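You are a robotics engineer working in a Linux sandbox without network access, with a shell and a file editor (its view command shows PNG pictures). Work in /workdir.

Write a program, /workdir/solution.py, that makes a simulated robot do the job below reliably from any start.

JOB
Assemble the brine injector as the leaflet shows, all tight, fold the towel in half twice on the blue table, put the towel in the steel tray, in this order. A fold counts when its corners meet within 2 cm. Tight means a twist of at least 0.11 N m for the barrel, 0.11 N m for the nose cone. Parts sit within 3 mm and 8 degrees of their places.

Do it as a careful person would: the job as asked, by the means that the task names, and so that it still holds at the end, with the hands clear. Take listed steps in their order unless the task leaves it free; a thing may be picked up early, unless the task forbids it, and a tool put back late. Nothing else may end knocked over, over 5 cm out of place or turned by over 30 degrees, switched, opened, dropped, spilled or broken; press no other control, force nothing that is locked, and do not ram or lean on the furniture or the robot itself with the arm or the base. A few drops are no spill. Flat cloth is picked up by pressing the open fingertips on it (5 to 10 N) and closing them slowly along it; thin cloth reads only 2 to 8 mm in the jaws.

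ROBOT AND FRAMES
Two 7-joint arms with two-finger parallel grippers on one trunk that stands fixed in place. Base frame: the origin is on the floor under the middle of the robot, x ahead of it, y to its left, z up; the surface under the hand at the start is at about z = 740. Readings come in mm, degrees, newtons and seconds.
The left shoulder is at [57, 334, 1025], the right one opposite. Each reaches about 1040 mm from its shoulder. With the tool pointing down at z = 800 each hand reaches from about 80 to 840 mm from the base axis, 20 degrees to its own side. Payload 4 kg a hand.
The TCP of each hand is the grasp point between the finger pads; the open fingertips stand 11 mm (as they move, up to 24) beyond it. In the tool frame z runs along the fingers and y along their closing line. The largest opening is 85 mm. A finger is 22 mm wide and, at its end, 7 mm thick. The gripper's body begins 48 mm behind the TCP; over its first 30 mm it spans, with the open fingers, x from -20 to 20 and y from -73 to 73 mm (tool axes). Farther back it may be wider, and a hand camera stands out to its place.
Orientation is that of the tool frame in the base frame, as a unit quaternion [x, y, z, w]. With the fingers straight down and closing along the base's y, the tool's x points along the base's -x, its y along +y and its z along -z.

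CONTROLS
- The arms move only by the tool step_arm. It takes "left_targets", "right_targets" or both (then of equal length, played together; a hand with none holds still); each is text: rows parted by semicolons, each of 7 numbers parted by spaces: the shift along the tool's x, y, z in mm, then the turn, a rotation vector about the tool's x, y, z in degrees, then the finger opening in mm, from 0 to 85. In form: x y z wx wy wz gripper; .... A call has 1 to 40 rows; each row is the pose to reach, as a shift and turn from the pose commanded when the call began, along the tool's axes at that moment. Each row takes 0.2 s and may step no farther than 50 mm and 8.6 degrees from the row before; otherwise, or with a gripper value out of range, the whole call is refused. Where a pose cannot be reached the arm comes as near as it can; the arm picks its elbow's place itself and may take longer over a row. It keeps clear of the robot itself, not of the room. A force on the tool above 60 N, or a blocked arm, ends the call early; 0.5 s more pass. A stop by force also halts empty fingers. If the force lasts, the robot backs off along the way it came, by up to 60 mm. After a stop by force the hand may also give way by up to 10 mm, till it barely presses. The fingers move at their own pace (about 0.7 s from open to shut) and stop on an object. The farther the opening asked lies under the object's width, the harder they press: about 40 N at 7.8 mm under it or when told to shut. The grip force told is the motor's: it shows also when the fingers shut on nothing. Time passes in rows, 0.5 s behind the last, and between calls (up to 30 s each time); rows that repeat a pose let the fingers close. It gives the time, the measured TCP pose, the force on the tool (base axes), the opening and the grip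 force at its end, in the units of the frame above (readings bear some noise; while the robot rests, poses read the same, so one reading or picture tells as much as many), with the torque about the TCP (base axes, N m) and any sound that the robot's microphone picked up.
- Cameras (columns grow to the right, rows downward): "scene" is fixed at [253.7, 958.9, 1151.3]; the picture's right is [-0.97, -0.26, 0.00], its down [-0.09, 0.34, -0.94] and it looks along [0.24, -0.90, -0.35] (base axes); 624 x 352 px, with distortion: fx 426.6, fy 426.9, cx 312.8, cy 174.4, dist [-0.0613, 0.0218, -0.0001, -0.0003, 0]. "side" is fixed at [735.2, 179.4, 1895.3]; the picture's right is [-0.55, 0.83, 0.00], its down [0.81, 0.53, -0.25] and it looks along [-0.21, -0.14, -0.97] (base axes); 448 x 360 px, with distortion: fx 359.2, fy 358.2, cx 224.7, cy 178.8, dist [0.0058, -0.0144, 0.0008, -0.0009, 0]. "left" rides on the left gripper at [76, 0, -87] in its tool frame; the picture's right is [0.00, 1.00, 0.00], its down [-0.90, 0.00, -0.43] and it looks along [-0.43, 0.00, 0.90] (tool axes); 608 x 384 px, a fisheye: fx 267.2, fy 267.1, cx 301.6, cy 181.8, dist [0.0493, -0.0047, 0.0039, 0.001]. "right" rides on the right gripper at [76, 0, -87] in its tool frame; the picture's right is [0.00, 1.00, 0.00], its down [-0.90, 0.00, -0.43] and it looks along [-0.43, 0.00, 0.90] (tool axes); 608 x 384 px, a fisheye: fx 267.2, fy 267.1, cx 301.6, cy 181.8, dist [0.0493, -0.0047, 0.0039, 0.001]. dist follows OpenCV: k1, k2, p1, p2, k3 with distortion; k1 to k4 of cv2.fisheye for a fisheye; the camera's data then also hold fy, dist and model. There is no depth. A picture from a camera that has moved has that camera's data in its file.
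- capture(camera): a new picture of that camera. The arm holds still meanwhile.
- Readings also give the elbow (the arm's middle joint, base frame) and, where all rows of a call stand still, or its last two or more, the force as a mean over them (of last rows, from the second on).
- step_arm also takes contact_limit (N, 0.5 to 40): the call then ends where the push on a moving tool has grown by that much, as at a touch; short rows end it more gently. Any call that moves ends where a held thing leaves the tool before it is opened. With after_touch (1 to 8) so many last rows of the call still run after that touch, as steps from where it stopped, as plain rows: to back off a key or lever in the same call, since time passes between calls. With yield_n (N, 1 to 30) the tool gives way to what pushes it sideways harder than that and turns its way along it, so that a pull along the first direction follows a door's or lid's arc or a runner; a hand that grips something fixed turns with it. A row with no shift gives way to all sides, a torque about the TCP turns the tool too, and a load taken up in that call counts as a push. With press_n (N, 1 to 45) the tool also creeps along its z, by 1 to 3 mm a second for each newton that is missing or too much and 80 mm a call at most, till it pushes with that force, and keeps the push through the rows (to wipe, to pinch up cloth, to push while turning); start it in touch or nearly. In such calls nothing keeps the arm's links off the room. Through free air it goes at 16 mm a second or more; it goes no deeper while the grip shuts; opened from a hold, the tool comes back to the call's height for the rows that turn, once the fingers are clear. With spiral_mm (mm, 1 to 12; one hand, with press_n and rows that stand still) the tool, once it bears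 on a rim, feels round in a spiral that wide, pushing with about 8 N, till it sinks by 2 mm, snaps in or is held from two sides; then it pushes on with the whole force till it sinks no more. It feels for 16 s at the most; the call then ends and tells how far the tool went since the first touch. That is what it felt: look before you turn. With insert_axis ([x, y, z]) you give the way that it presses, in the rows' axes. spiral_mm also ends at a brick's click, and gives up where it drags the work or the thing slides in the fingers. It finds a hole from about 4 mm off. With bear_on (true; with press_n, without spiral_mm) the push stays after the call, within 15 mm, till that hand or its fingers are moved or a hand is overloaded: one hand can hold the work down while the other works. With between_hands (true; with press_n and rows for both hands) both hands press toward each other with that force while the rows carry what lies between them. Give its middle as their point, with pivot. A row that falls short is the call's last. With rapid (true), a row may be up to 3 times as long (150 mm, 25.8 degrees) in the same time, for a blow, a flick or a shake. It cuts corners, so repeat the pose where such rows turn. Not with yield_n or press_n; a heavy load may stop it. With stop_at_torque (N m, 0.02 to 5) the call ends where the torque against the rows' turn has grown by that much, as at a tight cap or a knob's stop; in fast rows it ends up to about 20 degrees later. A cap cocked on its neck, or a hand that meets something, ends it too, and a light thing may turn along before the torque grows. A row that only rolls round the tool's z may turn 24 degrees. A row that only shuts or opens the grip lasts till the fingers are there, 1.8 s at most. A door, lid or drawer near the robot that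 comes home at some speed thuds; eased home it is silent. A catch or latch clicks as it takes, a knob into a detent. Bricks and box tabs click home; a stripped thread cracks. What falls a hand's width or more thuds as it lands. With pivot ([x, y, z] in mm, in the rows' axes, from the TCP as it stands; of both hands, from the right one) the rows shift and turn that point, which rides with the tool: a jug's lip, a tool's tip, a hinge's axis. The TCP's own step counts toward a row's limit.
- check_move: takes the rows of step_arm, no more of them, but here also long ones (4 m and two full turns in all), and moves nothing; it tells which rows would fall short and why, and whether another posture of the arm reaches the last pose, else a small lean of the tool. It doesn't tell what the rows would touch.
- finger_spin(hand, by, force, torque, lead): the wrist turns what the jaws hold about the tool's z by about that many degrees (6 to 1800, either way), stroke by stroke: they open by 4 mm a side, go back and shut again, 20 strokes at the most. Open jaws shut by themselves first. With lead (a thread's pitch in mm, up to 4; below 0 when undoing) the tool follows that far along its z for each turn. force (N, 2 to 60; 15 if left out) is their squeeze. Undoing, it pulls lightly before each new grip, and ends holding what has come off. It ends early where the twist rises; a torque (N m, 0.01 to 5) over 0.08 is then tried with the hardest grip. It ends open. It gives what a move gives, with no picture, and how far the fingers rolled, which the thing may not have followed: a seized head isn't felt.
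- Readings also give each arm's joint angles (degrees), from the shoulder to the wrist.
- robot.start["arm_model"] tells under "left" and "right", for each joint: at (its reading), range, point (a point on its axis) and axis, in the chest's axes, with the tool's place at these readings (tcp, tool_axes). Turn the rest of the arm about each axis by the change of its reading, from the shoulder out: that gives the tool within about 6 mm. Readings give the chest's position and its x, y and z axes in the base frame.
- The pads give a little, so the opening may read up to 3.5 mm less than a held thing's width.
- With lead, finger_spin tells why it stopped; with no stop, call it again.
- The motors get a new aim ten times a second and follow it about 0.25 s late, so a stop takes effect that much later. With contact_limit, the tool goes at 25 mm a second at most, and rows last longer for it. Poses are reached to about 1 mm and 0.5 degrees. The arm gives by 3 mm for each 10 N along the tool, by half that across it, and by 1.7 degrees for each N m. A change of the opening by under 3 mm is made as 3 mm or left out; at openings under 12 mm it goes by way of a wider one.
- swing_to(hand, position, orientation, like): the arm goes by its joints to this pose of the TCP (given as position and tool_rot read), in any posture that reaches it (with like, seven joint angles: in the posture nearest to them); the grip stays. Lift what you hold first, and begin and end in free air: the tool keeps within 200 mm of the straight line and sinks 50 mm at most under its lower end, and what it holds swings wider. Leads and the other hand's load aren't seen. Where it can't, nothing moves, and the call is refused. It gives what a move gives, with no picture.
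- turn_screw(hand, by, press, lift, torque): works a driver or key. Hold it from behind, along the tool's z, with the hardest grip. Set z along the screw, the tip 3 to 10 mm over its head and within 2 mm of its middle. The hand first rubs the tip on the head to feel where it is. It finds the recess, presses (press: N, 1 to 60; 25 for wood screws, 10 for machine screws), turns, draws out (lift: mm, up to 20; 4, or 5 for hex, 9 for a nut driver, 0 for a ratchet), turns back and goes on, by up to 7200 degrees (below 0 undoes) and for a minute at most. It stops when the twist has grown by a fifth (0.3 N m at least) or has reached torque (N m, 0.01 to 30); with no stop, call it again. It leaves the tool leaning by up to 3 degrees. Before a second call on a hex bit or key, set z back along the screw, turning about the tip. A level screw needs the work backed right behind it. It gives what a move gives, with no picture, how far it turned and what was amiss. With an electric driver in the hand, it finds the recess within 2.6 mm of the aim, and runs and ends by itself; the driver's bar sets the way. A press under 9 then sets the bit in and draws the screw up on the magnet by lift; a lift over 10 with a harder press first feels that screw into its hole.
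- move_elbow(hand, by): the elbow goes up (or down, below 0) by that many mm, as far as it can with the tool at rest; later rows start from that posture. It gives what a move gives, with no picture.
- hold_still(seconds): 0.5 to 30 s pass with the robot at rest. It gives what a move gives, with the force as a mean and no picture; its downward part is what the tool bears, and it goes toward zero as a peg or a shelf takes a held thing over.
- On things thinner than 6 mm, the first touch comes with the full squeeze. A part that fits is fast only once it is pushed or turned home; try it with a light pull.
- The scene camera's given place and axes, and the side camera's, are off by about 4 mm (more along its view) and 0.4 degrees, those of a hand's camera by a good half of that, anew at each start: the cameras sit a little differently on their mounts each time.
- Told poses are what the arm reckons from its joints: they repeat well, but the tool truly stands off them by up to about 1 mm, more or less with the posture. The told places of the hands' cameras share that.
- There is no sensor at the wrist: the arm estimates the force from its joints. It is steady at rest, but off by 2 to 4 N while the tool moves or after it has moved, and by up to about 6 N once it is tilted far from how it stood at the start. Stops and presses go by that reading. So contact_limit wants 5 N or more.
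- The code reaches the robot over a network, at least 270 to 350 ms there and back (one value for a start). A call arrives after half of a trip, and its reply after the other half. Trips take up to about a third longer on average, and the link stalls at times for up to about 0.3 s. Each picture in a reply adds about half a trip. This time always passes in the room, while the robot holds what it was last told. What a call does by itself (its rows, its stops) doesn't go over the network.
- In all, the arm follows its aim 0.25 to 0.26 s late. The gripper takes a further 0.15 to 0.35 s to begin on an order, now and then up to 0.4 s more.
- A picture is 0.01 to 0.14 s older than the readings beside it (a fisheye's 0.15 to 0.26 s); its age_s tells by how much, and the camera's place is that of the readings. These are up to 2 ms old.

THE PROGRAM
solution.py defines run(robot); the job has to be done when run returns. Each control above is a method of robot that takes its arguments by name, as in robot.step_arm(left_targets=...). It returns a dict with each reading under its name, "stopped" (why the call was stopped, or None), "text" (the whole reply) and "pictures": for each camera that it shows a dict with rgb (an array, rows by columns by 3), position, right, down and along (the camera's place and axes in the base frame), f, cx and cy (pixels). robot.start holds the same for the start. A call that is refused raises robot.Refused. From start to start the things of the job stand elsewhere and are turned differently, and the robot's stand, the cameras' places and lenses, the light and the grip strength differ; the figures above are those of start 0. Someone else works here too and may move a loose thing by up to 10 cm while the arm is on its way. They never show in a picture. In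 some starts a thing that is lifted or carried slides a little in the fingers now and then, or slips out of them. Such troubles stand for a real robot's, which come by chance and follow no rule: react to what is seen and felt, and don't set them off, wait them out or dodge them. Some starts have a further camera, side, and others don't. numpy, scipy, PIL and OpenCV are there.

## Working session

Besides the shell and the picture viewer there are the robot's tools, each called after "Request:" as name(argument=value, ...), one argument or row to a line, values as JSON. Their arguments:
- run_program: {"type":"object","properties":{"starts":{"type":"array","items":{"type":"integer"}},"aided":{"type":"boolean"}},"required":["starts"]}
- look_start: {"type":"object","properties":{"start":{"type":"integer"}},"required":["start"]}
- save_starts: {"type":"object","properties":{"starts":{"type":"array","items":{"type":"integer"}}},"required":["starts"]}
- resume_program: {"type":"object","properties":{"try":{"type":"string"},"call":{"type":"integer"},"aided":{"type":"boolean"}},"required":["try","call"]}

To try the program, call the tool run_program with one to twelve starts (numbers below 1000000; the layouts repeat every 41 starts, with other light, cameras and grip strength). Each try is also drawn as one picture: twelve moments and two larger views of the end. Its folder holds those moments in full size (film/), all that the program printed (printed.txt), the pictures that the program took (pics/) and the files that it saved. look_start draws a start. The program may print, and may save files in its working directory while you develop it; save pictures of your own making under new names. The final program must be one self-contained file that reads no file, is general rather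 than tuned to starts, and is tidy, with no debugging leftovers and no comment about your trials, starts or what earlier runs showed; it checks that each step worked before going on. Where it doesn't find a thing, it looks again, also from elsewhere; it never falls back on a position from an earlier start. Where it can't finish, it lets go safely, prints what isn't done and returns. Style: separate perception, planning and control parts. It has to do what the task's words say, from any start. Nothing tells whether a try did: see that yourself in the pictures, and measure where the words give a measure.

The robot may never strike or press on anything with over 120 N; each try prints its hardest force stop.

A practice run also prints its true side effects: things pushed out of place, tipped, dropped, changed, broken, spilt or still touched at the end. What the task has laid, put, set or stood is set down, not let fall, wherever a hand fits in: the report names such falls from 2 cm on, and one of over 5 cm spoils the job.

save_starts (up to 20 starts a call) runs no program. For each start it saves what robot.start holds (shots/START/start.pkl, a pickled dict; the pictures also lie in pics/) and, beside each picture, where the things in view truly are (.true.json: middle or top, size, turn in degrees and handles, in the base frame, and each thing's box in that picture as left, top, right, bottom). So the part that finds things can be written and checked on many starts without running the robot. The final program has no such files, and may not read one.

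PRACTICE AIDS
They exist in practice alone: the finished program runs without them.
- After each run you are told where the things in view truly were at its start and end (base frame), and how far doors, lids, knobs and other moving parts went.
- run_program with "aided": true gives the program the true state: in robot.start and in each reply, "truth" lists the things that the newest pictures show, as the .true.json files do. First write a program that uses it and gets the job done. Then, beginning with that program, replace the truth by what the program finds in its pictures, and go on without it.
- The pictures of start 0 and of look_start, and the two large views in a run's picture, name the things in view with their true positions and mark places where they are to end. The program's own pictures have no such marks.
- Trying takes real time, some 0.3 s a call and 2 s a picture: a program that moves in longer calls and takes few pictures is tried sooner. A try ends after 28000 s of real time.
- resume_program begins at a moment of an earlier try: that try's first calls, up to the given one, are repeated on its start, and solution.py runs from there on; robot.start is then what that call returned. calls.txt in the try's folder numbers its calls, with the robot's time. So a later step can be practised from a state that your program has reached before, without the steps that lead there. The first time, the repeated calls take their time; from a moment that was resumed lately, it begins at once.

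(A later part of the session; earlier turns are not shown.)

View /workdir/tmp/a.png

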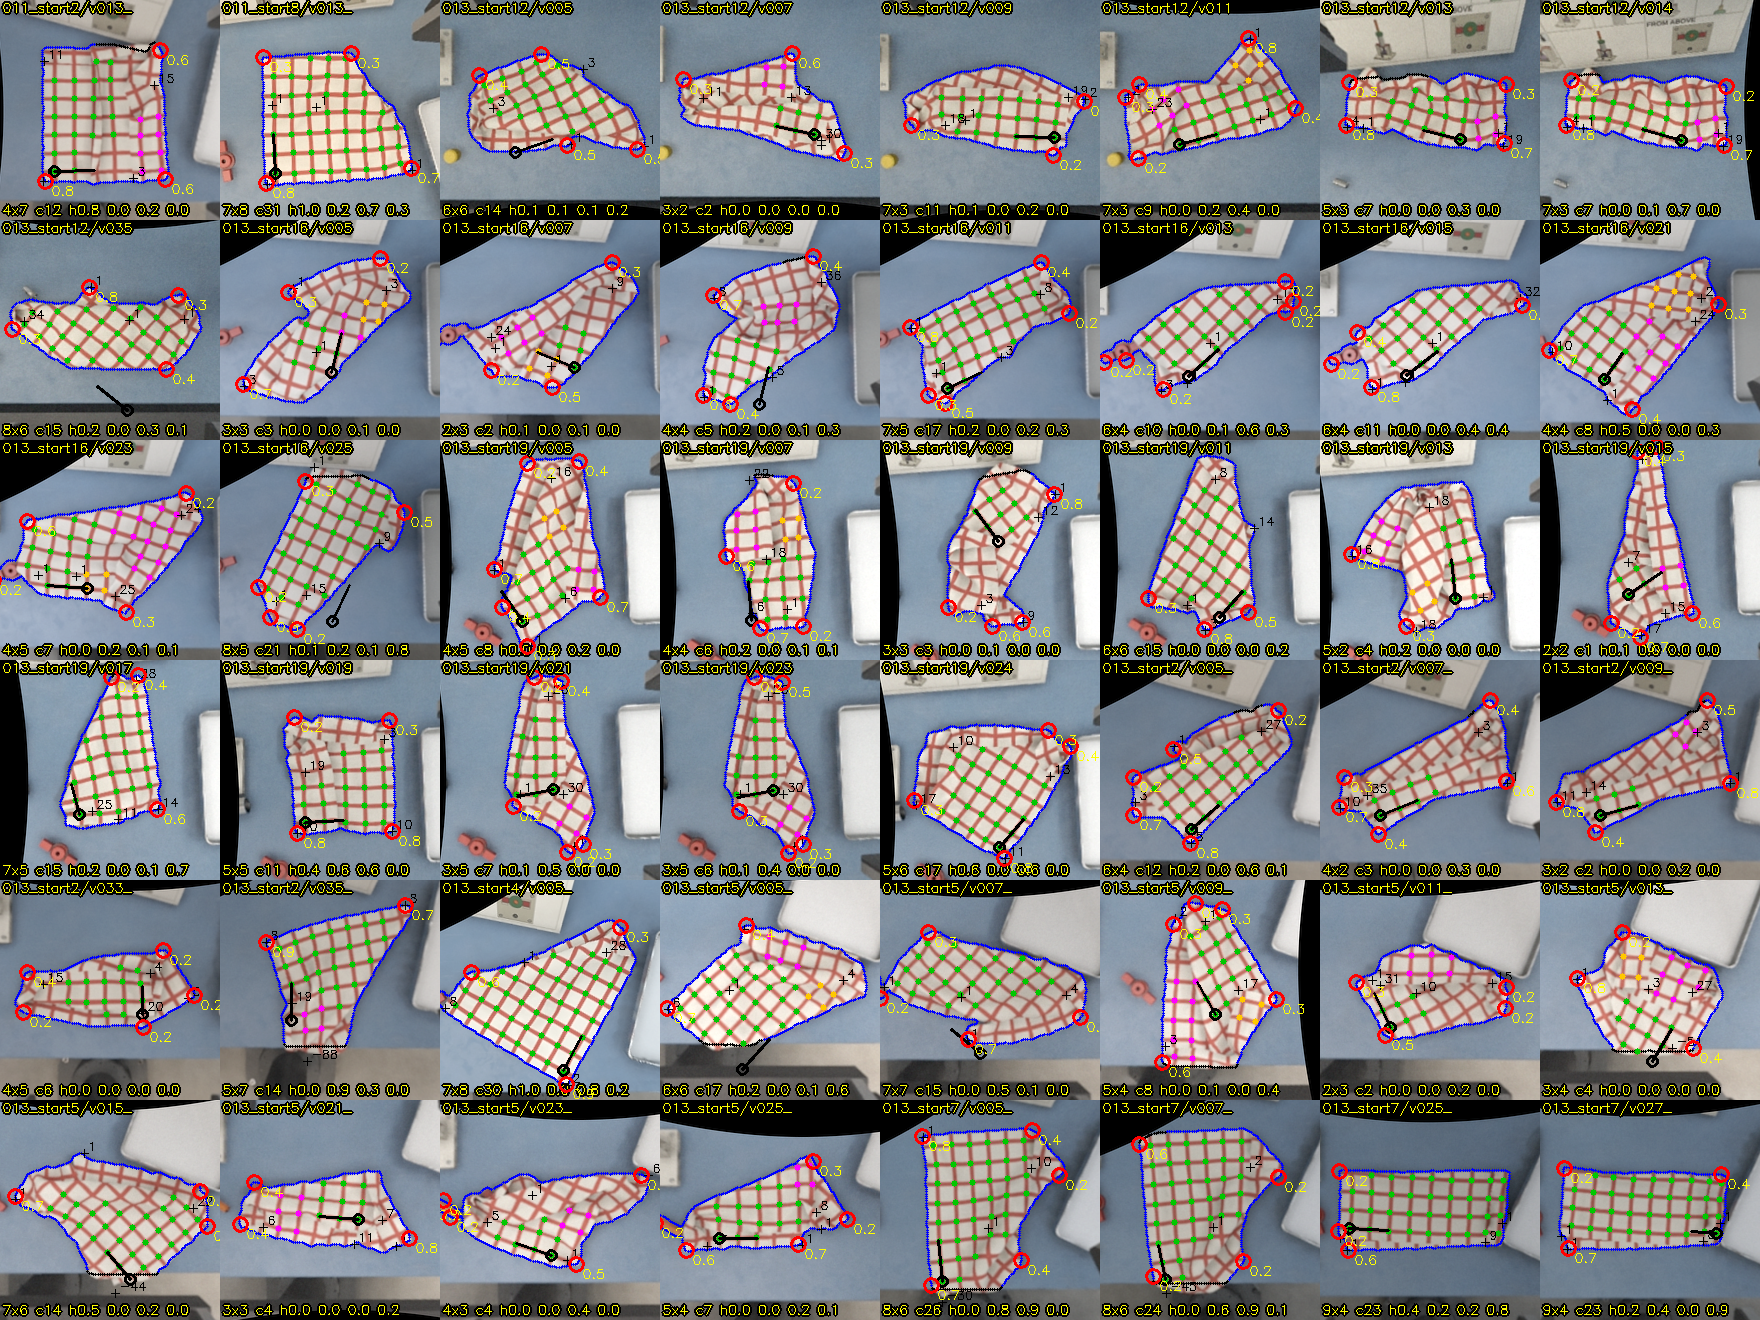

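```bash
cd /workdir && wc -l src/* exp/*.py && cat src/h_plan3.py
```

```text
   101 src/a_geom.py
    85 src/b_kin.py
   100 src/c_shapes.py
   112 src/c_things.py
   157 src/d_view.py
   183 src/e_fit.py
   125 src/f_furniture.py
   252 src/g_parts.py
   181 src/g_towel.py
   286 src/h_plan.py
   308 src/h_plan2.py
   236 src/h_plan3.py
   216 src/i_control.py
   174 src/j_scout.py
   301 src/k_assembly.py
   119 src/l_towel.py
    19 src/m_job.py
    49 exp/base0.py
    60 exp/dbg.py
    24 exp/e1.py
    57 exp/e10.py
    22 exp/e11.py
    45 exp/e2.py
    45 exp/e3.py
    49 exp/e4.py
   164 exp/e5.py
   106 exp/e6.py
    46 exp/e7.py
    82 exp/e8.py
    30 exp/e9.py
     2 exp/which.py
  3736 total


# ---------------------------------------------------------------------------
# Planning: how to handle the towel
# ---------------------------------------------------------------------------

ASIDE = 22.0  # of a nip from the cloth's edge, across the closing line
SWEEPS = [42.0, 80.0, 80.0]  # the opening from which the fingers gather the cloth, by the number of folds in it
LEANS = [0.0, 20.0, 20.0]  # of the hand as it lays the gathered cloth down


@dataclasses.dataclass
class Nip:
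    """Where the fingertips hold the cloth. They close along the outward direction; the hand leans that way."""

    point: np.ndarray
    outward: np.ndarray
    lean: float = 0.0

    def tool(self, side, pitch):
        R = turn(np.cross(Z, self.outward), self.lean) @ down(bearing(self.outward) + 90 * side, pitch)
        return Pose(self.point - fingertip(0) * R[:, 2] + 11 * abs(math.sin(math.radians(pitch))) * Z, R)


def front_of(nips):
    return nips[0].outward if len(nips) == 1 else unit(np.cross(nips[1].point - nips[0].point, Z))


def abreast(middle, outward, span, lean=0.0, count=2):
    """Nips side by side, from the right to the left of the outward direction."""
    return [Nip(middle + k * span * np.cross(Z, outward), outward, lean) for k in ((-0.5, 0.5) if count == 2 else (0,))]


@dataclasses.dataclass
class Handling:
    """The stages, each a list of nips, through which the cloth is taken."""

    stages: list
    cost: float
    folded: tuple = ()  # if it makes a fold: the length of the spine, and the depth from there to the open edge


@dataclasses.dataclass
class Course:
    """One hand's share in handling the cloth: a pose above the first nip, one for each stage, and one drawn back."""

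    arm: Arm
    poses: list
    way: list  # the same in shorter steps, each with its joint angles and the room that the arm takes up
    joints: np.ndarray
    cost: float
    bulk: np.ndarray


def courses_for(planner, arm, nips, opening, counts):
    """The ways in which one arm can pinch the cloth at the first of these nips and take it through the others."""
    courses, rise = [], level_under(nips[0].point, planner.things) - TABLE_Z
    nips = [dataclasses.replace(nips[0], point=nips[0].point + (rise + 6 * (rise > 0)) * Z), *nips[1:]]
    for side, pitch in itertools.product((1, -1), (0, 14, -14, 26)):
        poses = [nip.tool(side, pitch) for nip in nips]
        poses = [poses[0].shifted(70 * Z), *poses, poses[-1] @ Pose(-55 * Z)]
        way = [poses[0], *through(poses, counts)]
        joints, strain = planner.posture(arm, way)
        if joints is None:
            continue
        balls = [placed_at(hand_balls(width), part) for width, part in ((opening, way[:counts[0] + 1]), (20, way[counts[0]:]))]
        room = min(gaps(b, planner.obstacles("table", "towel"), 25).min() for b in balls)
        if room > 5:
            cost = strain + abs(pitch) / 14 + 4 * shortfall(room, 25) + np.abs(joints[0] - arm.joints).max() / 150
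            courses.append(Course(arm, poses, way, joints, cost, arm.bulk(way, joints, 20)))
    return courses


def plan_handling(planner, options, opening):
    """The cheapest of these handlings that the arms can do, and its courses, one for each nip."""
    best, least, patience = (None, None), np.inf, 10
    for option in sorted(options, key=lambda option: option.cost):
        patience -= least < np.inf
        if option.cost >= least - 2 or not patience:
            break
        hands = list(zip(*option.stages))
        counts = [2, *paces([[nip.tool(1, 0) for nip in nips] for nips in hands], 60, 20), 1]
        for arms in itertools.permutations(planner.arms, len(hands)):
            for courses in itertools.product(*(courses_for(planner, *pair, opening, counts) for pair in zip(arms, hands))):
                total = option.cost + sum(course.cost for course in courses)
                if total < least and len(courses) == 2:
                    room = apart(courses[0].bulk, courses[1].bulk).min()
                    total += 4 * shortfall(room, 45) if room > 12 else np.inf
                if total < least:
                    best, least = (option, courses), total
    return best


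class Floor:
    """How unwelcome the towel is at each spot of the table's front part."""

    STEP = 6.0

    def __init__(self, things):
        self.table, self.stand = things["table top"].pose, things["stand"].pose.p
        self.spots = np.stack(np.meshgrid(*(np.arange(*ends, self.STEP) for ends in ((-540, 300), (-600, 500))), [0], indexing="ij"), -1)[:, :, 0]
        self.brink, self.crowd = 2 * shortfall(np.maximum(self.spots[..., 0] + 365, 0), 45), 0.0
        for name, weight, margin in (("stand", 6, 45), ("leaflet", 1.5, 30), ("tray", 1, 20), ("board", 1, 20)):
            corners = self.table.inverse() @ (things[name].pose @ things[name].shape.vertices) - self.spots[0, 0]
            free = cv2.fillConvexPoly(np.ones(self.brink.shape, np.uint8), cv2.convexHull(np.int32(corners[:, 1::-1] / self.STEP)), 0)
            self.crowd += weight * shortfall(self.STEP * np.float64(cv2.distanceTransform(free, cv2.DIST_L2, 5)), margin)
        self.home = np.zeros(3)
        self.place = functools.cache(self.place)
        self.home = self.place(0, 300, 360, 0, 0)[0]

    def place(self, yaw, length, width, slip, pull=1.0):
        """The middle of the best place for a rectangle that is drawn this way, the last of it along the table, and its cost."""
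        offsets = lattice(*[np.arange(-60, 61) * self.STEP] * 2, [0]) @ self.table.R.T
        along, across = offsets @ heading(yaw), np.abs(offsets @ heading(yaw + 90)) < width / 2
        lying, swept = across & (np.abs(along) < length / 2), across & (np.abs(along + slip / 2) < (length + slip) / 2)
        cost = sum(cv2.filter2D(layer, -1, np.float64(weights.reshape(121, 121)), borderType=cv2.BORDER_REPLICATE)
                   for layer, weights in ((self.crowd, swept), (self.brink, 0.9 * lying + 0.1 * swept))) * self.STEP ** 2 / 2500
        spots = self.table @ self.spots
        cost += pull * (np.linalg.norm(spots - self.home, axis=-1) / 100) ** 2
        cost += (np.maximum(spots[..., 0] + offsets[swept, 0].max() - 680, 0) / 50) ** 2
        cost += (np.maximum(220 - spots[..., 0] - offsets[swept, 0].min(), 0) / 30) ** 2
        cost[(self.spots[..., 0] > -80) | (np.abs(self.spots[..., 1]) > 200)] = np.inf
        best = np.unravel_index(cost.argmin(), cost.shape)
        return spots[best], float(cost[best])


def hang_and_draw(nips, span, drop, way, end, slip, leans, clearance):
    """The stages of lifting the cloth by these nips till it hangs free (by drop), then drawing it out this way to the end."""
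    outward = front_of(nips)
    middle, top = np.mean([nip.point for nip in nips], axis=0), end - (drop + slip) * way + drop * Z
    early = min(max(drop - 190, 0) / 220, 0.5)
    hanging = middle + early * (top - middle) * [1, 1, 0] + ((1 - early / 4) * drop + clearance) * Z
    stages = [(hanging, turn(Z, early * wrap(bearing(way) - bearing(outward))) @ outward, 0), (top + clearance * Z, way, leans[0]),
              (top + 12 * Z, way, leans[0]), (end + 10 * Z, way, leans[1])]
    return [nips, [Nip(nip.point + 40 * Z, nip.outward) for nip in nips],
            *(abreast(point, direction, span, lean, len(nips)) for point, direction, lean in stages)]


def layings(floor, nips, span, drop, width, cost, folds=0, folded=()):
    """Options for laying the cloth out anew on the table, with the outward side of the nips ahead."""
    options, length = [], 20 * round((drop + SWEEPS[folds]) / 20)
    for way, share in itertools.product(map(heading, range(0, 360, 30)), (0.3, 0.15)):
        middle, crowding = floor.place(bearing(way), length, width, share * length)
        end = middle + way * (drop / 2 - SWEEPS[folds] / 5)
        for lean in (0, 30, 55)[:1 + (drop > 200) + (drop > 300)]:
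            stages = hang_and_draw(nips, span, drop, way, end, share * length, (lean, LEANS[folds]), 20 if drop > 380 else 35)
            track = np.array([[nip.point for nip in stage] for stage in stages])
            track = np.linspace(track[:-1], track[1:], 5)
            swing = angle_between(front_of(nips), way)
            nearness = shortfall(np.linalg.norm((track - floor.stand)[..., :2], axis=-1).min() - 60, 80)
            askew = abs(way[0] * way[1]) * (8 if len(nips) > 1 and drop > 200 else 2)
            options.append(Handling(stages, cost + crowding + askew + (swing + lean) / 60 + 10 * nearness + 0.45 / share - 1.5, folded))
    return options


def turned_round(nips):
    return [Nip(nip.point, -nip.outward) for nip in nips[::-1]]


def nips_on(weave, axis, across, ends):
    """Nips at the two ends of a line along an axis of the weave; their outward side is that of the higher places."""
    frames = [weave.frame(np.roll((along, across), axis)) for along in ends]
    nips = [Nip(vec(*frame[0, :2], TABLE_Z), unit(frame[2 - axis])) for frame in frames]
    return nips if np.cross(nips[1].point - nips[0].point, Z) @ nips[0].outward > 0 else nips[::-1]


def stretchings(floor, outline):
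    """Options for lifting the towel by a long line of its weave, a hem at best. It is turned over as it is laid."""
    lines = []
    for weave, axis, end in itertools.product(outline.weaves, (0, 1), (0, 1)):
        size = TOWEL if len(weave.cells) > 20 else np.roll(vec(*TOWEL[::-1]), axis)
        for across, first, last in weave.strips(axis):
            inside, missing = abs(across - end * weave.last[1 - axis]) - 0.5, STRIPES[axis] - 1 - (last - first)
            hem = min(weave.hems[1 - axis, end] * STRIPES[axis] / (last - first), 1) if inside < 1 else 0
            nips = nips_on(weave, axis, across + (end - 0.5) / 2, (first + 0.08, last - 0.08))
            drop = math.hypot(size[1 - axis] - (inside + 0.75) * CELL.min() - SWEEPS[0] / 2, ASIDE + missing * CELL[axis])
            if last - first > 2 and inside < weave.last[1 - axis] / 2:
                lines.append((16 + 3.2 * missing + 8 * (1 - hem) + 1.5 * inside, nips if end else turned_round(nips),
                              0.99 * (last - first - 0.16) * size[axis] / STRIPES[axis], min(drop, 400), TOWEL[axis] + 20))
    return [option for cost, nips, *rest in sorted(lines, key=lambda line: line[0])[:5]
            for option in layings(floor, turned_round(nips), *rest, cost) + layings(floor, nips, *rest, cost + 8)]


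def shakings_out(floor, outline):
    """Options for lifting the towel by one of its corners, which opens a heap."""
    return [option for likeness, point, inward in outline.corners()[:4]
            for option in layings(floor, [Nip(vec(*point[:2], TABLE_Z) + 36 * inward, inward)], 0, 405, 250, 43 - 25 * likeness)]


def halvings(floor, nips, spine, depth, cost, folds):
    """Options for folding the cloth along the line through two nips, by lifting it there and laying it down doubled."""
    span, drop = 0.995 * (spine - 2 * ASIDE), depth - SWEEPS[folds] / 2
    return [option for pair in (nips, turned_round(nips))
            for option in layings(floor, pair, span, drop, spine + 20, cost, folds, (spine, depth))]


def first_folds(floor, outline, drawn):
    """The middle line is found by counting stripes from a hem. The edge by which the towel was drawn may be turned in."""
    options = []
    for weave, axis in itertools.product(outline.weaves[:1], (0, 1)):
        hidden, step = (STRIPES - 1 - weave.last)[1 - axis], unit(weave.frame(weave.last / 2)[2 - axis])
        hems = weave.hems[1 - axis] + vec(0.25, -0.25) * (step @ drawn)
        across = (STRIPES[1 - axis] - 1) / 2 - hidden * hems.argmax()
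        ends = ASIDE / CELL[axis] - 0.5, STRIPES[axis] - 0.5 - ASIDE / CELL[axis]
        seen = all(np.abs(weave.cells - np.roll((along, across), axis)).max(1).min() < 0.6 for along in ends)
        sure = hidden == 0 or 0 < hidden < 3 and np.ptp(hems) > 0.35 and hems.max() > 0.7
        if seen and sure and weave.last[axis] == STRIPES[axis] - 1 and np.ptp(outline.points @ step) > TOWEL[1 - axis] - 50:
            rows = STRIPES[1 - axis] - 1 - (hidden > 0) - (hidden > 0)
            cost = 1.2 * max(rows * weave.last[axis] - len(weave.cells), 0) + 8 * (2 - weave.hems[axis].sum()) - 5 * axis
            options += halvings(floor, nips_on(weave, axis, across, ends), TOWEL[axis], TOWEL[1 - axis] / 2, cost, 0)
    return options


def nips_by_spine(outline, spine, folds, span=0.0):
    """Nips behind that edge of the folded towel which faces this way, and how far the cloth would hang from them."""
    pose, *sizes, _ = outline.rectangle()
    outward, size = max(((sign * pose.R[:, i], size) for i, size in enumerate(sizes) for sign in (1, -1)),
                        key=lambda side: side[0] @ spine)
    inset = SWEEPS[folds] / 2 + 10
    return abreast(pose.p + (size / 2 - inset) * outward, outward, span, 0, 1 + (span > 0)), size - inset - SWEEPS[folds] / 2


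def second_folds(floor, outline, spine, sizes):
    """Options for the second fold; the last resort is to lay the towel elsewhere by the spine of its first."""
    pose, (length, width) = outline.rectangle()[0], sizes
    nips, drop = nips_by_spine(outline, spine, 1, length - 2 * ASIDE)
    return (halvings(floor, abreast(pose.p, pose.R[:, 0], width - 2 * ASIDE), width, length / 2, 0, 1)
            + layings(floor, nips, length - 2 * ASIDE, drop, length + 20, 25, 1))


def stowings(tray, outline, spine):
    """Options for drawing the folded towel into the tray by the spine of its last fold."""
    nips, drop = nips_by_spine(outline, spine, 2)
    ways = [(sign * tray.pose.R[:, i], 3.0 * i) for i in (0, 1) for sign in (1, -1)]
    return [Handling(hang_and_draw(nips, 0, drop, way, tray.pose.p + (drop / 2 - 15) * way + 8 * Z, 30, (0, LEANS[2]), 60),
                     cost + angle_between(nips[0].outward, way) / 60) for way, cost in ways]
```

```bash
cd /workdir && cat src/l_towel.py src/m_job.py
```

```text
# ---------------------------------------------------------------------------
# Control: the towel
# ---------------------------------------------------------------------------

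class TowelWork:
    """Spreads, folds and stows the towel, all by one means: pinch it up, let it hang, and draw it out flat."""

    PRESSES, RELEASES = [7, 10, 10], [32, 32, 80]  # by the number of folds made

    def __init__(self, rig, scout):
        self.rig, self.scout, self.floor = rig, scout, Floor(rig.things)
        self.spot, self.long = rig.things["towel"].pose.p, Y
        self.folds, self.spine, self.wary, self.setbacks, self.thickness = [], X, True, 0, 0.0

    def run(self):
        for attempt in range(24):
            try:
                if self.advance(min(max(attempt - 6, 0) + 3 * self.setbacks, 8)):
                    return
            except Trouble as trouble:
                print(f"At the towel: {trouble}")
                self.setbacks += 1
                self.rig.let_go()
        raise Failure("the towel could not be folded and stowed")

    def advance(self, variety):
        """Look at the towel and do what it needs next; tells whether nothing was left to do."""
        things = self.rig.things
        if len(self.folds) == 2:
            self.scout.find_again("tray", find_tray)
        outline = self.inspect()
        if self.folds and not outline.shows_fold(*self.folds[-1]):
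            self.folds = []
        if len(self.folds) == 2 and outline.lies_in(things["tray"]):
            return True
        if len(self.folds) == 2:
            options = stowings(things["tray"], outline, self.spine)
        elif self.folds:
            options = second_folds(self.floor, outline, self.spine, self.folds[0])
        else:
            options = first_folds(self.floor, outline, self.spine) + stretchings(self.floor, outline) + shakings_out(self.floor, outline)
        for option in options:
            option.cost += variety * self.rig.chance.random()
        done = self.handle(options, outline)
        if done and done.folded:
            self.folds.append(done.folded)
        return False

    def inspect(self):
        """The towel's outline, seen from above."""
        rig = self.rig
        for distance in (380 if self.folds else 460, 460, 500, 540):
            angles = lattice(range(0, 360, 15), (-10, 0, 10, -25))
            poses = [viewpoint(self.spot, distance, down(bearing(self.long) + 90 + yaw, pitch), 15) for yaw, pitch in angles]
            costs = np.abs(angles[:, 1] + 10) / 10 + np.abs(wrap(angles[:, 0], 90)) / 10 + np.abs(wrap(angles[:, 0], 180)) / 30
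            rig.lead(rig.right, rig.choices(rig.right, poses, costs), 85, rig.aside(rig.left, self.spot))
            outline = Outline(rig.look(rig.right), rig.things, self.spot)
            rig.things["towel"] = outline.body(45) if outline.area else self.scout.hunt_towel()
            shift, self.spot = norm(rig.things["towel"].pose.p - self.spot), rig.things["towel"].pose.p
            if outline.area and (shift < 90 or outline.free.mean() > 0.95):
                return outline
        raise Trouble("the towel is not to be seen in full")

    def handle(self, options, outline):
        """Carry out the best of these options; returns it if the cloth was held to the end."""
        rig, opening = self.rig, min(SWEEPS[len(self.folds)] + 12 * self.setbacks, 85)
        option, courses = plan_handling(rig.planner, options, opening)
        if courses is None:
            raise Trouble("the hands can't get at the towel")
        stages, arms = option.stages, [course.arm for course in courses]
        if len(courses) == 1:
            stops, idle = list(zip(courses[0].way, courses[0].joints)), rig.other(arms[0])
            nearest = max((pose.p for pose in courses[0].way), key=lambda point: idle.kinematics.outward * point[1])
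            rig.lead(arms[0], stops[:1], opening, rig.aside(idle, nearest), stops[::3])
        elif not rig.travel_both({c.arm: (c.poses[0], c.joints[0]) for c in courses}, dict.fromkeys(arms, opening)):
            raise Trouble("the arms are in each other's way")
        if self.wary and (outline.likeness_near(stages[0][-1].point, rig.look(arms[-1])) or 1) < 0.45:
            self.wary = False
            return None
        self.wary = True
        held = self.pinch(courses, opening) and self.lay(courses)
        rig.follow({arm: [arm.pose @ Pose(-55 * Z)] for arm in arms}, step=12)
        self.setbacks = 0 if held else self.setbacks + 1
        if held:
            self.spine, drop = front_of(stages[-1]), stages[-2][0].point[2] - TABLE_Z
            self.spot = vec(*np.mean([nip.point for nip in stages[-1]], axis=0)[:2], TABLE_Z) - (drop / 2 - 15) * self.spine
            self.long = self.spine if drop > norm(stages[-1][0].point - stages[-1][-1].point) + 20 else np.cross(Z, self.spine)
        return option if held else None

    def pinch(self, courses, opening):
        """Gather the cloth up between the fingers and lift it a little. Unless all its layers come up, smooth it out again."""
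        rig, widths = self.rig, np.linspace(opening, 0, round(opening / 6) + 1)
        starts = {c.arm: c.poses[1].shifted((fingertip(opening) - 13) * Z) for c in courses}
        rig.follow({arm: [pose] for arm, pose in starts.items()}, step=15, rest=0)
        rig.play({arm: [(pose, width) for width in (*[opening] * 8, *widths, 0)] for arm, pose in starts.items()},
                 press_n=self.PRESSES[len(self.folds)])
        pressed = {arm: arm.pose for arm in starts}
        if self.draw(courses, slice(2, 3), 12):
            self.thickness = self.thickness if self.folds else min(arm.width for arm in starts)
            return True
        rig.follow({arm: [pose.shifted(4 * Z)] for arm, pose in pressed.items()}, step=10, rest=0)
        rig.play({arm: [(arm.aim, width) for width in (0, 0, *widths[-3::-1])] for arm in starts}, press_n=5)
        return False

    def lay(self, courses):
        """Let the cloth hang, draw it out and open the fingers; tells whether they held it to the end."""
        rig, arms = self.rig, [course.arm for course in courses]
        held = self.draw(courses, slice(3, 5), 25) and self.draw(courses, slice(5, -1), 18)
        if not held:
            rig.follow({arm: [arm.pose.shifted((TABLE_Z + 45 - arm.pose.p[2]) * Z)] for arm in arms}, step=20, contact_limit=8)
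        rig.play({arm: [(arm.aim, width) for width in range(16, self.RELEASES[len(self.folds)] + 1, 16)] for arm in arms})
        return held

    def draw(self, courses, stages, step):
        """Run through some stages; tells whether each hand still has the cloth, and more than one layer of a folded one."""
        stopped = self.rig.follow({course.arm: course.poses[stages] for course in courses}, step=step)
        return not stopped and min(course.arm.width for course in courses) > (1.25 * self.thickness if self.folds else 0.9)


# ---------------------------------------------------------------------------
# The job
# ---------------------------------------------------------------------------

def run(robot):
    rig = Rig(robot)
    scout = Scout(rig)
    undone = ["assemble the injector", "fold the towel twice and put it in the tray"]
    try:
        scout.survey()
        Assembly(rig, scout).run()
        undone.pop(0)
        TowelWork(rig, scout).run()
        print("The injector is assembled, and the folded towel lies in the tray.")
    except Exception as failure:
        print(f"Not done: {'; '.join(undone)} ({failure}).")
    rig.let_go()
```

```bash
cd /workdir && cat src/g_towel.py
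```

```text
# ---------------------------------------------------------------------------
# Perception: the towel
# ---------------------------------------------------------------------------

TOWEL, STRIPES = vec(350, 290), np.array([9, 8])
CELL = TOWEL / STRIPES


def squares_of(crossings, red_at):
    """The squares of the check, as indices of four crossings anticlockwise."""
    links = {i: [] for i in range(len(crossings))}
    for i, j in spatial.cKDTree(crossings).query_pairs(49):
        if norm(crossings[i] - crossings[j]) > 24 and red_at(np.linspace(crossings[i], crossings[j], 9)[None]).min() > 0.45:
            links[i].append(j)
            links[j].append(i)
    squares = []
    for a, near in links.items():
        for b, d in itertools.permutations(near, 2):
            for c in set(links[b]) & set(links[d]) - {a}:
                p, q, r, s = crossings[[a, b, c, d]]
                if np.cross(q - p, s - p)[2] > 0.8 * norm(q - p) * norm(s - p) and norm(p + r - q - s) < 9:
                    squares.append((a, b, c, d))
    return squares


def patches_of(squares):
    """Group squares that share sides. Each patch gives its crossings' indices, and its squares, by complex place."""
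    beside, patches = {square[:2]: square for square in squares}, []
    while beside:
        a, b = next(iter(beside))
        nodes, cells, sides = {0j: a, 1 + 0j: b}, set(), [(0j, 1 + 0j)]
        for p, q in sides:
            square = beside.pop((nodes[p], nodes[q]), ())
            places = (p, q, q + 1j * (q - p), p + 1j * (q - p))
            if square and all(nodes[place] == i if place in nodes else i not in nodes.values() for place, i in zip(places, square)):
                nodes.update(zip(places, square))
                cells.add(sum(places) / 4)
                for k in range(4):
                    beside.pop((square[k - 1], square[k]), None)
                    sides.append((places[k], places[k - 1]))
        patches.append((nodes, cells))
    return sorted(patches, key=lambda patch: -len(patch[1]))


class Weave:
    """A patch of the towel that lies open. Places count stripes from the patch's first, along the towel's length and width."""

    def __init__(self, outline, crossings, nodes, cells):
        self.points = crossings[list(nodes.values())]
        places, cells = (np.array([(z.real, z.imag) for z in group]) for group in (nodes, cells))
        self.places, self.cells = places - places.min(0), cells - places.min(0)
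        pitches = [np.percentile([norm(crossings[nodes[z + step]] - crossings[i]) for z, i in nodes.items() if z + step in nodes], 65)
                   for step in (1, 1j)]
        if np.argmax(pitches + 99 * (self.places.max(0) >= STRIPES[1])):
            self.places, self.cells = self.places[:, ::-1], self.cells[:, ::-1]
        self.last = self.places.max(0)
        self.hems = np.array([[self.hem_share(outline, axis, end) for end in (0, 1)] for axis in (0, 1)])

    def frame(self, place):
        """Rows: the point at a place, and the steps from there to the next stripes."""
        offsets = self.places - place
        weights = np.exp(-0.5 * (offsets ** 2).sum(1, keepdims=True) / 0.8) + 1e-3
        return np.linalg.lstsq(weights * np.pad(offsets, ((0, 0), (1, 0)), constant_values=1), weights * self.points, rcond=None)[0]

    def hem_share(self, outline, axis, end):
        """Along how much of its whole length the first or last stripe has the cloth's edge half a square beyond it."""
        frames = np.array([self.frame(place) for place in self.places[self.places[:, axis] == end * self.last[axis]]])
        probes = frames[:, None, 0] + (2 * end - 1) * vec(0.28, 0.72, 1.0)[:, None] * frames[:, None, 1 + axis]
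        cloth = outline.value("cloth", probes) > 0.5
        return (cloth[:, 0] & ~cloth[:, 1:].any(1) & outline.in_view(probes)[:, 1]).sum() / STRIPES[1 - axis]

    def strips(self, axis):
        """Each row of squares that runs along an axis, as its place across and its first and last stripe."""
        rows = [self.cells[self.cells[:, 1 - axis] == across, axis] for across in np.arange(0.5, self.last[1 - axis])]
        return [(across + 0.5, row.min() - 0.5, row.max() + 0.5) for across, row in enumerate(rows)]


class Outline:
    """The towel in one view, laid on the table's plane: its edge, run through anticlockwise, and its open patches."""

    STEP = 1.5

    def __init__(self, view, things, centre, reach=330.0):
        self.view, self.level = view, TABLE_Z + 2
        self.points, self.weaves, self.area = np.zeros((0, 3)), [], 0.0
        grid = np.stack(np.meshgrid(*[np.arange(-reach, reach, self.STEP)] * 2, [0], indexing="ij"), -1)[:, :, 0]
        grid += vec(*centre[:2], self.level)
        others = [body for name, body in things.items() if name not in ("table", "table top", "towel", "tray")]
        self.open = np.float32(view.without(*others).open_to_view & ~view.silhouette(others, 1))
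        self.top = things["table top"]
        stripes, white = self.value("stripe", grid), self.value("white", grid)
        before_tray = sample(np.float32(view.silhouette([things["tray"]], 5)), view.project(grid)) > 0
        cloth = np.where(before_tray, cv2.morphologyEx(stripes, cv2.MORPH_CLOSE, disc(18)),
                         cv2.GaussianBlur(self.value("cloth", grid), (0, 0), 1.0)) > 0.5
        cloth = cv2.morphologyEx(np.uint8(cloth & self.in_view(grid)), cv2.MORPH_OPEN, disc(2))
        count, labels = cv2.connectedComponents(cloth)
        striped = ndimage.sum(np.minimum(*(cv2.blur(layer, (17, 17)) for layer in (stripes, white))), labels, range(count))
        if count < 2 or striped[1:].max() < 150:
            return
        towel = labels == 1 + striped[1:].argmax()
        contour = max(cv2.findContours(np.uint8(towel), cv2.RETR_EXTERNAL, cv2.CHAIN_APPROX_NONE)[0], key=len)
        self.area = cv2.contourArea(contour) * self.STEP ** 2
        self.trace(grid[contour[:, 0, 1], contour[:, 0, 0]])
        blurred = cv2.GaussianBlur(stripes, (0, 0), 3.2)
        crossings = grid[ndimage.binary_dilation(towel, disc(3)) & (blurred == ndimage.maximum_filter(blurred, 11)) & (blurred > 0.45)]
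        patches = patches_of(squares_of(crossings, functools.partial(self.value, "stripe")))
        self.weaves = [Weave(self, crossings, *patch) for patch in patches[:3]]

    def value(self, colour, points):
        return sample(self.view.likeness(colour), self.view.project(points))

    def in_view(self, points):
        on_top = (np.abs(self.top.pose.inverse() @ points) < TABLE_TOP.vertices.max(0) - [5, 5, -99]).all(-1)
        return on_top & (sample(self.open, self.view.project(points)) > 0.9)

    def trace(self, ring):
        """Lay evenly spaced points on the edge of the cloth."""
        ring = ring[::-1] if np.cross(ring, np.roll(ring, -1, 0))[:, 2].sum() < 0 else ring
        for settle in (True, False):
            ring = ndimage.gaussian_filter1d(ring, 1.5, axis=0, mode="wrap")
            run = np.append(0, np.cumsum(np.linalg.norm(np.roll(ring, -1, 0) - ring, axis=1)))
            ring = np.stack([np.interp(np.arange(0, run[-1], self.STEP), run, np.append(k, k[0])) for k in ring.T], 1)
            self.normals = np.cross(units(ndimage.gaussian_filter1d(ring, 3, axis=0, order=1, mode="wrap")), Z)
            if settle:
                inside = self.value("cloth", ring[:, None] + self.normals[:, None] * np.linspace(-3.5, 3.5, 15)[:, None])
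                ring = ring + self.normals * (7.5 * inside.mean(1) - 3.75)[:, None]
        self.points = ring
        self.free = self.in_view(ring[:, None] + 7 * self.normals[:, None])[:, 0]

    def corners(self):
        """Bends of the edge that may be the towel's own corners, best first: (likeness, point, inward direction)."""
        local, middle, found = lattice(*[np.arange(4.0, 38, 2)] * 2), self.points.mean(0), []
        patterns = np.exp(-0.5 * (np.abs(local - lattice(*[(17, 20, 23)] * 2)[:, None]).min(-1) / 4.5) ** 2)
        patterns, reach = units(patterns - patterns.mean(1, keepdims=True)), np.linalg.norm(self.points - middle, axis=1).max()
        for i in np.flatnonzero(self.free)[::2]:
            sides = self.points[(i + np.outer((1, -1), range(4, 22))) % len(self.points)]
            ways, (first, second) = units(sides[:, 9:].mean(1) - sides[:, :9].mean(1)), sides.mean(1)
            if np.cross(*ways)[2] > 0.7:
                vertex = first + ways[0] * np.cross(second - first, ways[1])[2] / np.cross(*ways)[2]
                red = self.value("stripe", (vertex + local @ ways)[None])[0]
                likeness = (patterns @ unit(red - red.mean())).max() + 1.2 * (norm(self.points[i] - middle) / reach - 1)
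                found.append((likeness - norm(vertex - self.points[i]) / 40, self.points[i], unit(ways.sum(0))))
        found.sort(key=lambda corner: -corner[0])
        return [corner for k, corner in enumerate(found) if all(norm(corner[1] - better[1]) > 25 for better in found[:k])]

    def rectangle(self):
        """The rectangle that fits best: its pose (x along it), its length and width, and the outline's share on it."""
        yaw = np.angle(((self.normals[:, 0] + 1j * self.normals[:, 1]) ** 4).sum(), deg=True) / 4
        ways = np.array([heading(yaw + 90 * i) for i in range(4)])
        reaches = np.array([np.median(self.points[np.argsort(self.normals @ way)[-len(self.points) // 7:]] @ way) for way in ways])
        sizes, middle = reaches[:2] + reaches[2:], (reaches[:2] - reaches[2:]) / 2 @ ways[:2]
        share = (np.abs((self.points @ ways.T - reaches).max(1)) < 10).mean()
        return on_table(*middle[:2], yaw + 90 * sizes.argmax()), sizes.max(), sizes.min(), share

    def shows_fold(self, spine, depth):
        """Whether this is the outline of a towel that is neatly folded to these sizes."""
        _, length, width, share = self.rectangle()
        return np.abs(np.sort((spine, depth)) + 7 - (width, length)).max() < 14 and share > 0.8

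    def lies_in(self, tray):
        return (np.abs(tray.pose.inverse() @ self.points) < TRAY.vertices.max(0) + 3).all(1).mean() > 0.97

    def body(self, height):
        (x, y), sizes, yaw = cv2.minAreaRect(np.float32(self.points[:, :2]))
        return Body(Shape(Box(vec(*sizes, 0) / -2, vec(*sizes, 2 * height) / 2)), on_table(x, y, yaw))

    def likeness_near(self, point, view):
        """How well a later view agrees with this one round a point (1 at best), or None where it shows too little."""
        spots = vec(*point[:2], self.level) + lattice(*[np.arange(-51, 52, 3.0)] * 2, [0])[None]
        seen = self.in_view(spots) & (sample(np.float32(view.open_to_view), view.project(spots)) > 0.9)
        if seen.sum() < 150:
            return None

        def pattern(view, spots):
            layers = np.array([sample(view.likeness(colour), view.project(spots))[seen] for colour in ("stripe", "cloth")])
            return unit((layers - layers.mean(1, keepdims=True)).ravel())

        before = pattern(self.view, spots)
        return max(before @ pattern(view, spots + shift) for shift in lattice(*[(-6, -3, 0, 3, 6)] * 2, [0]))
```

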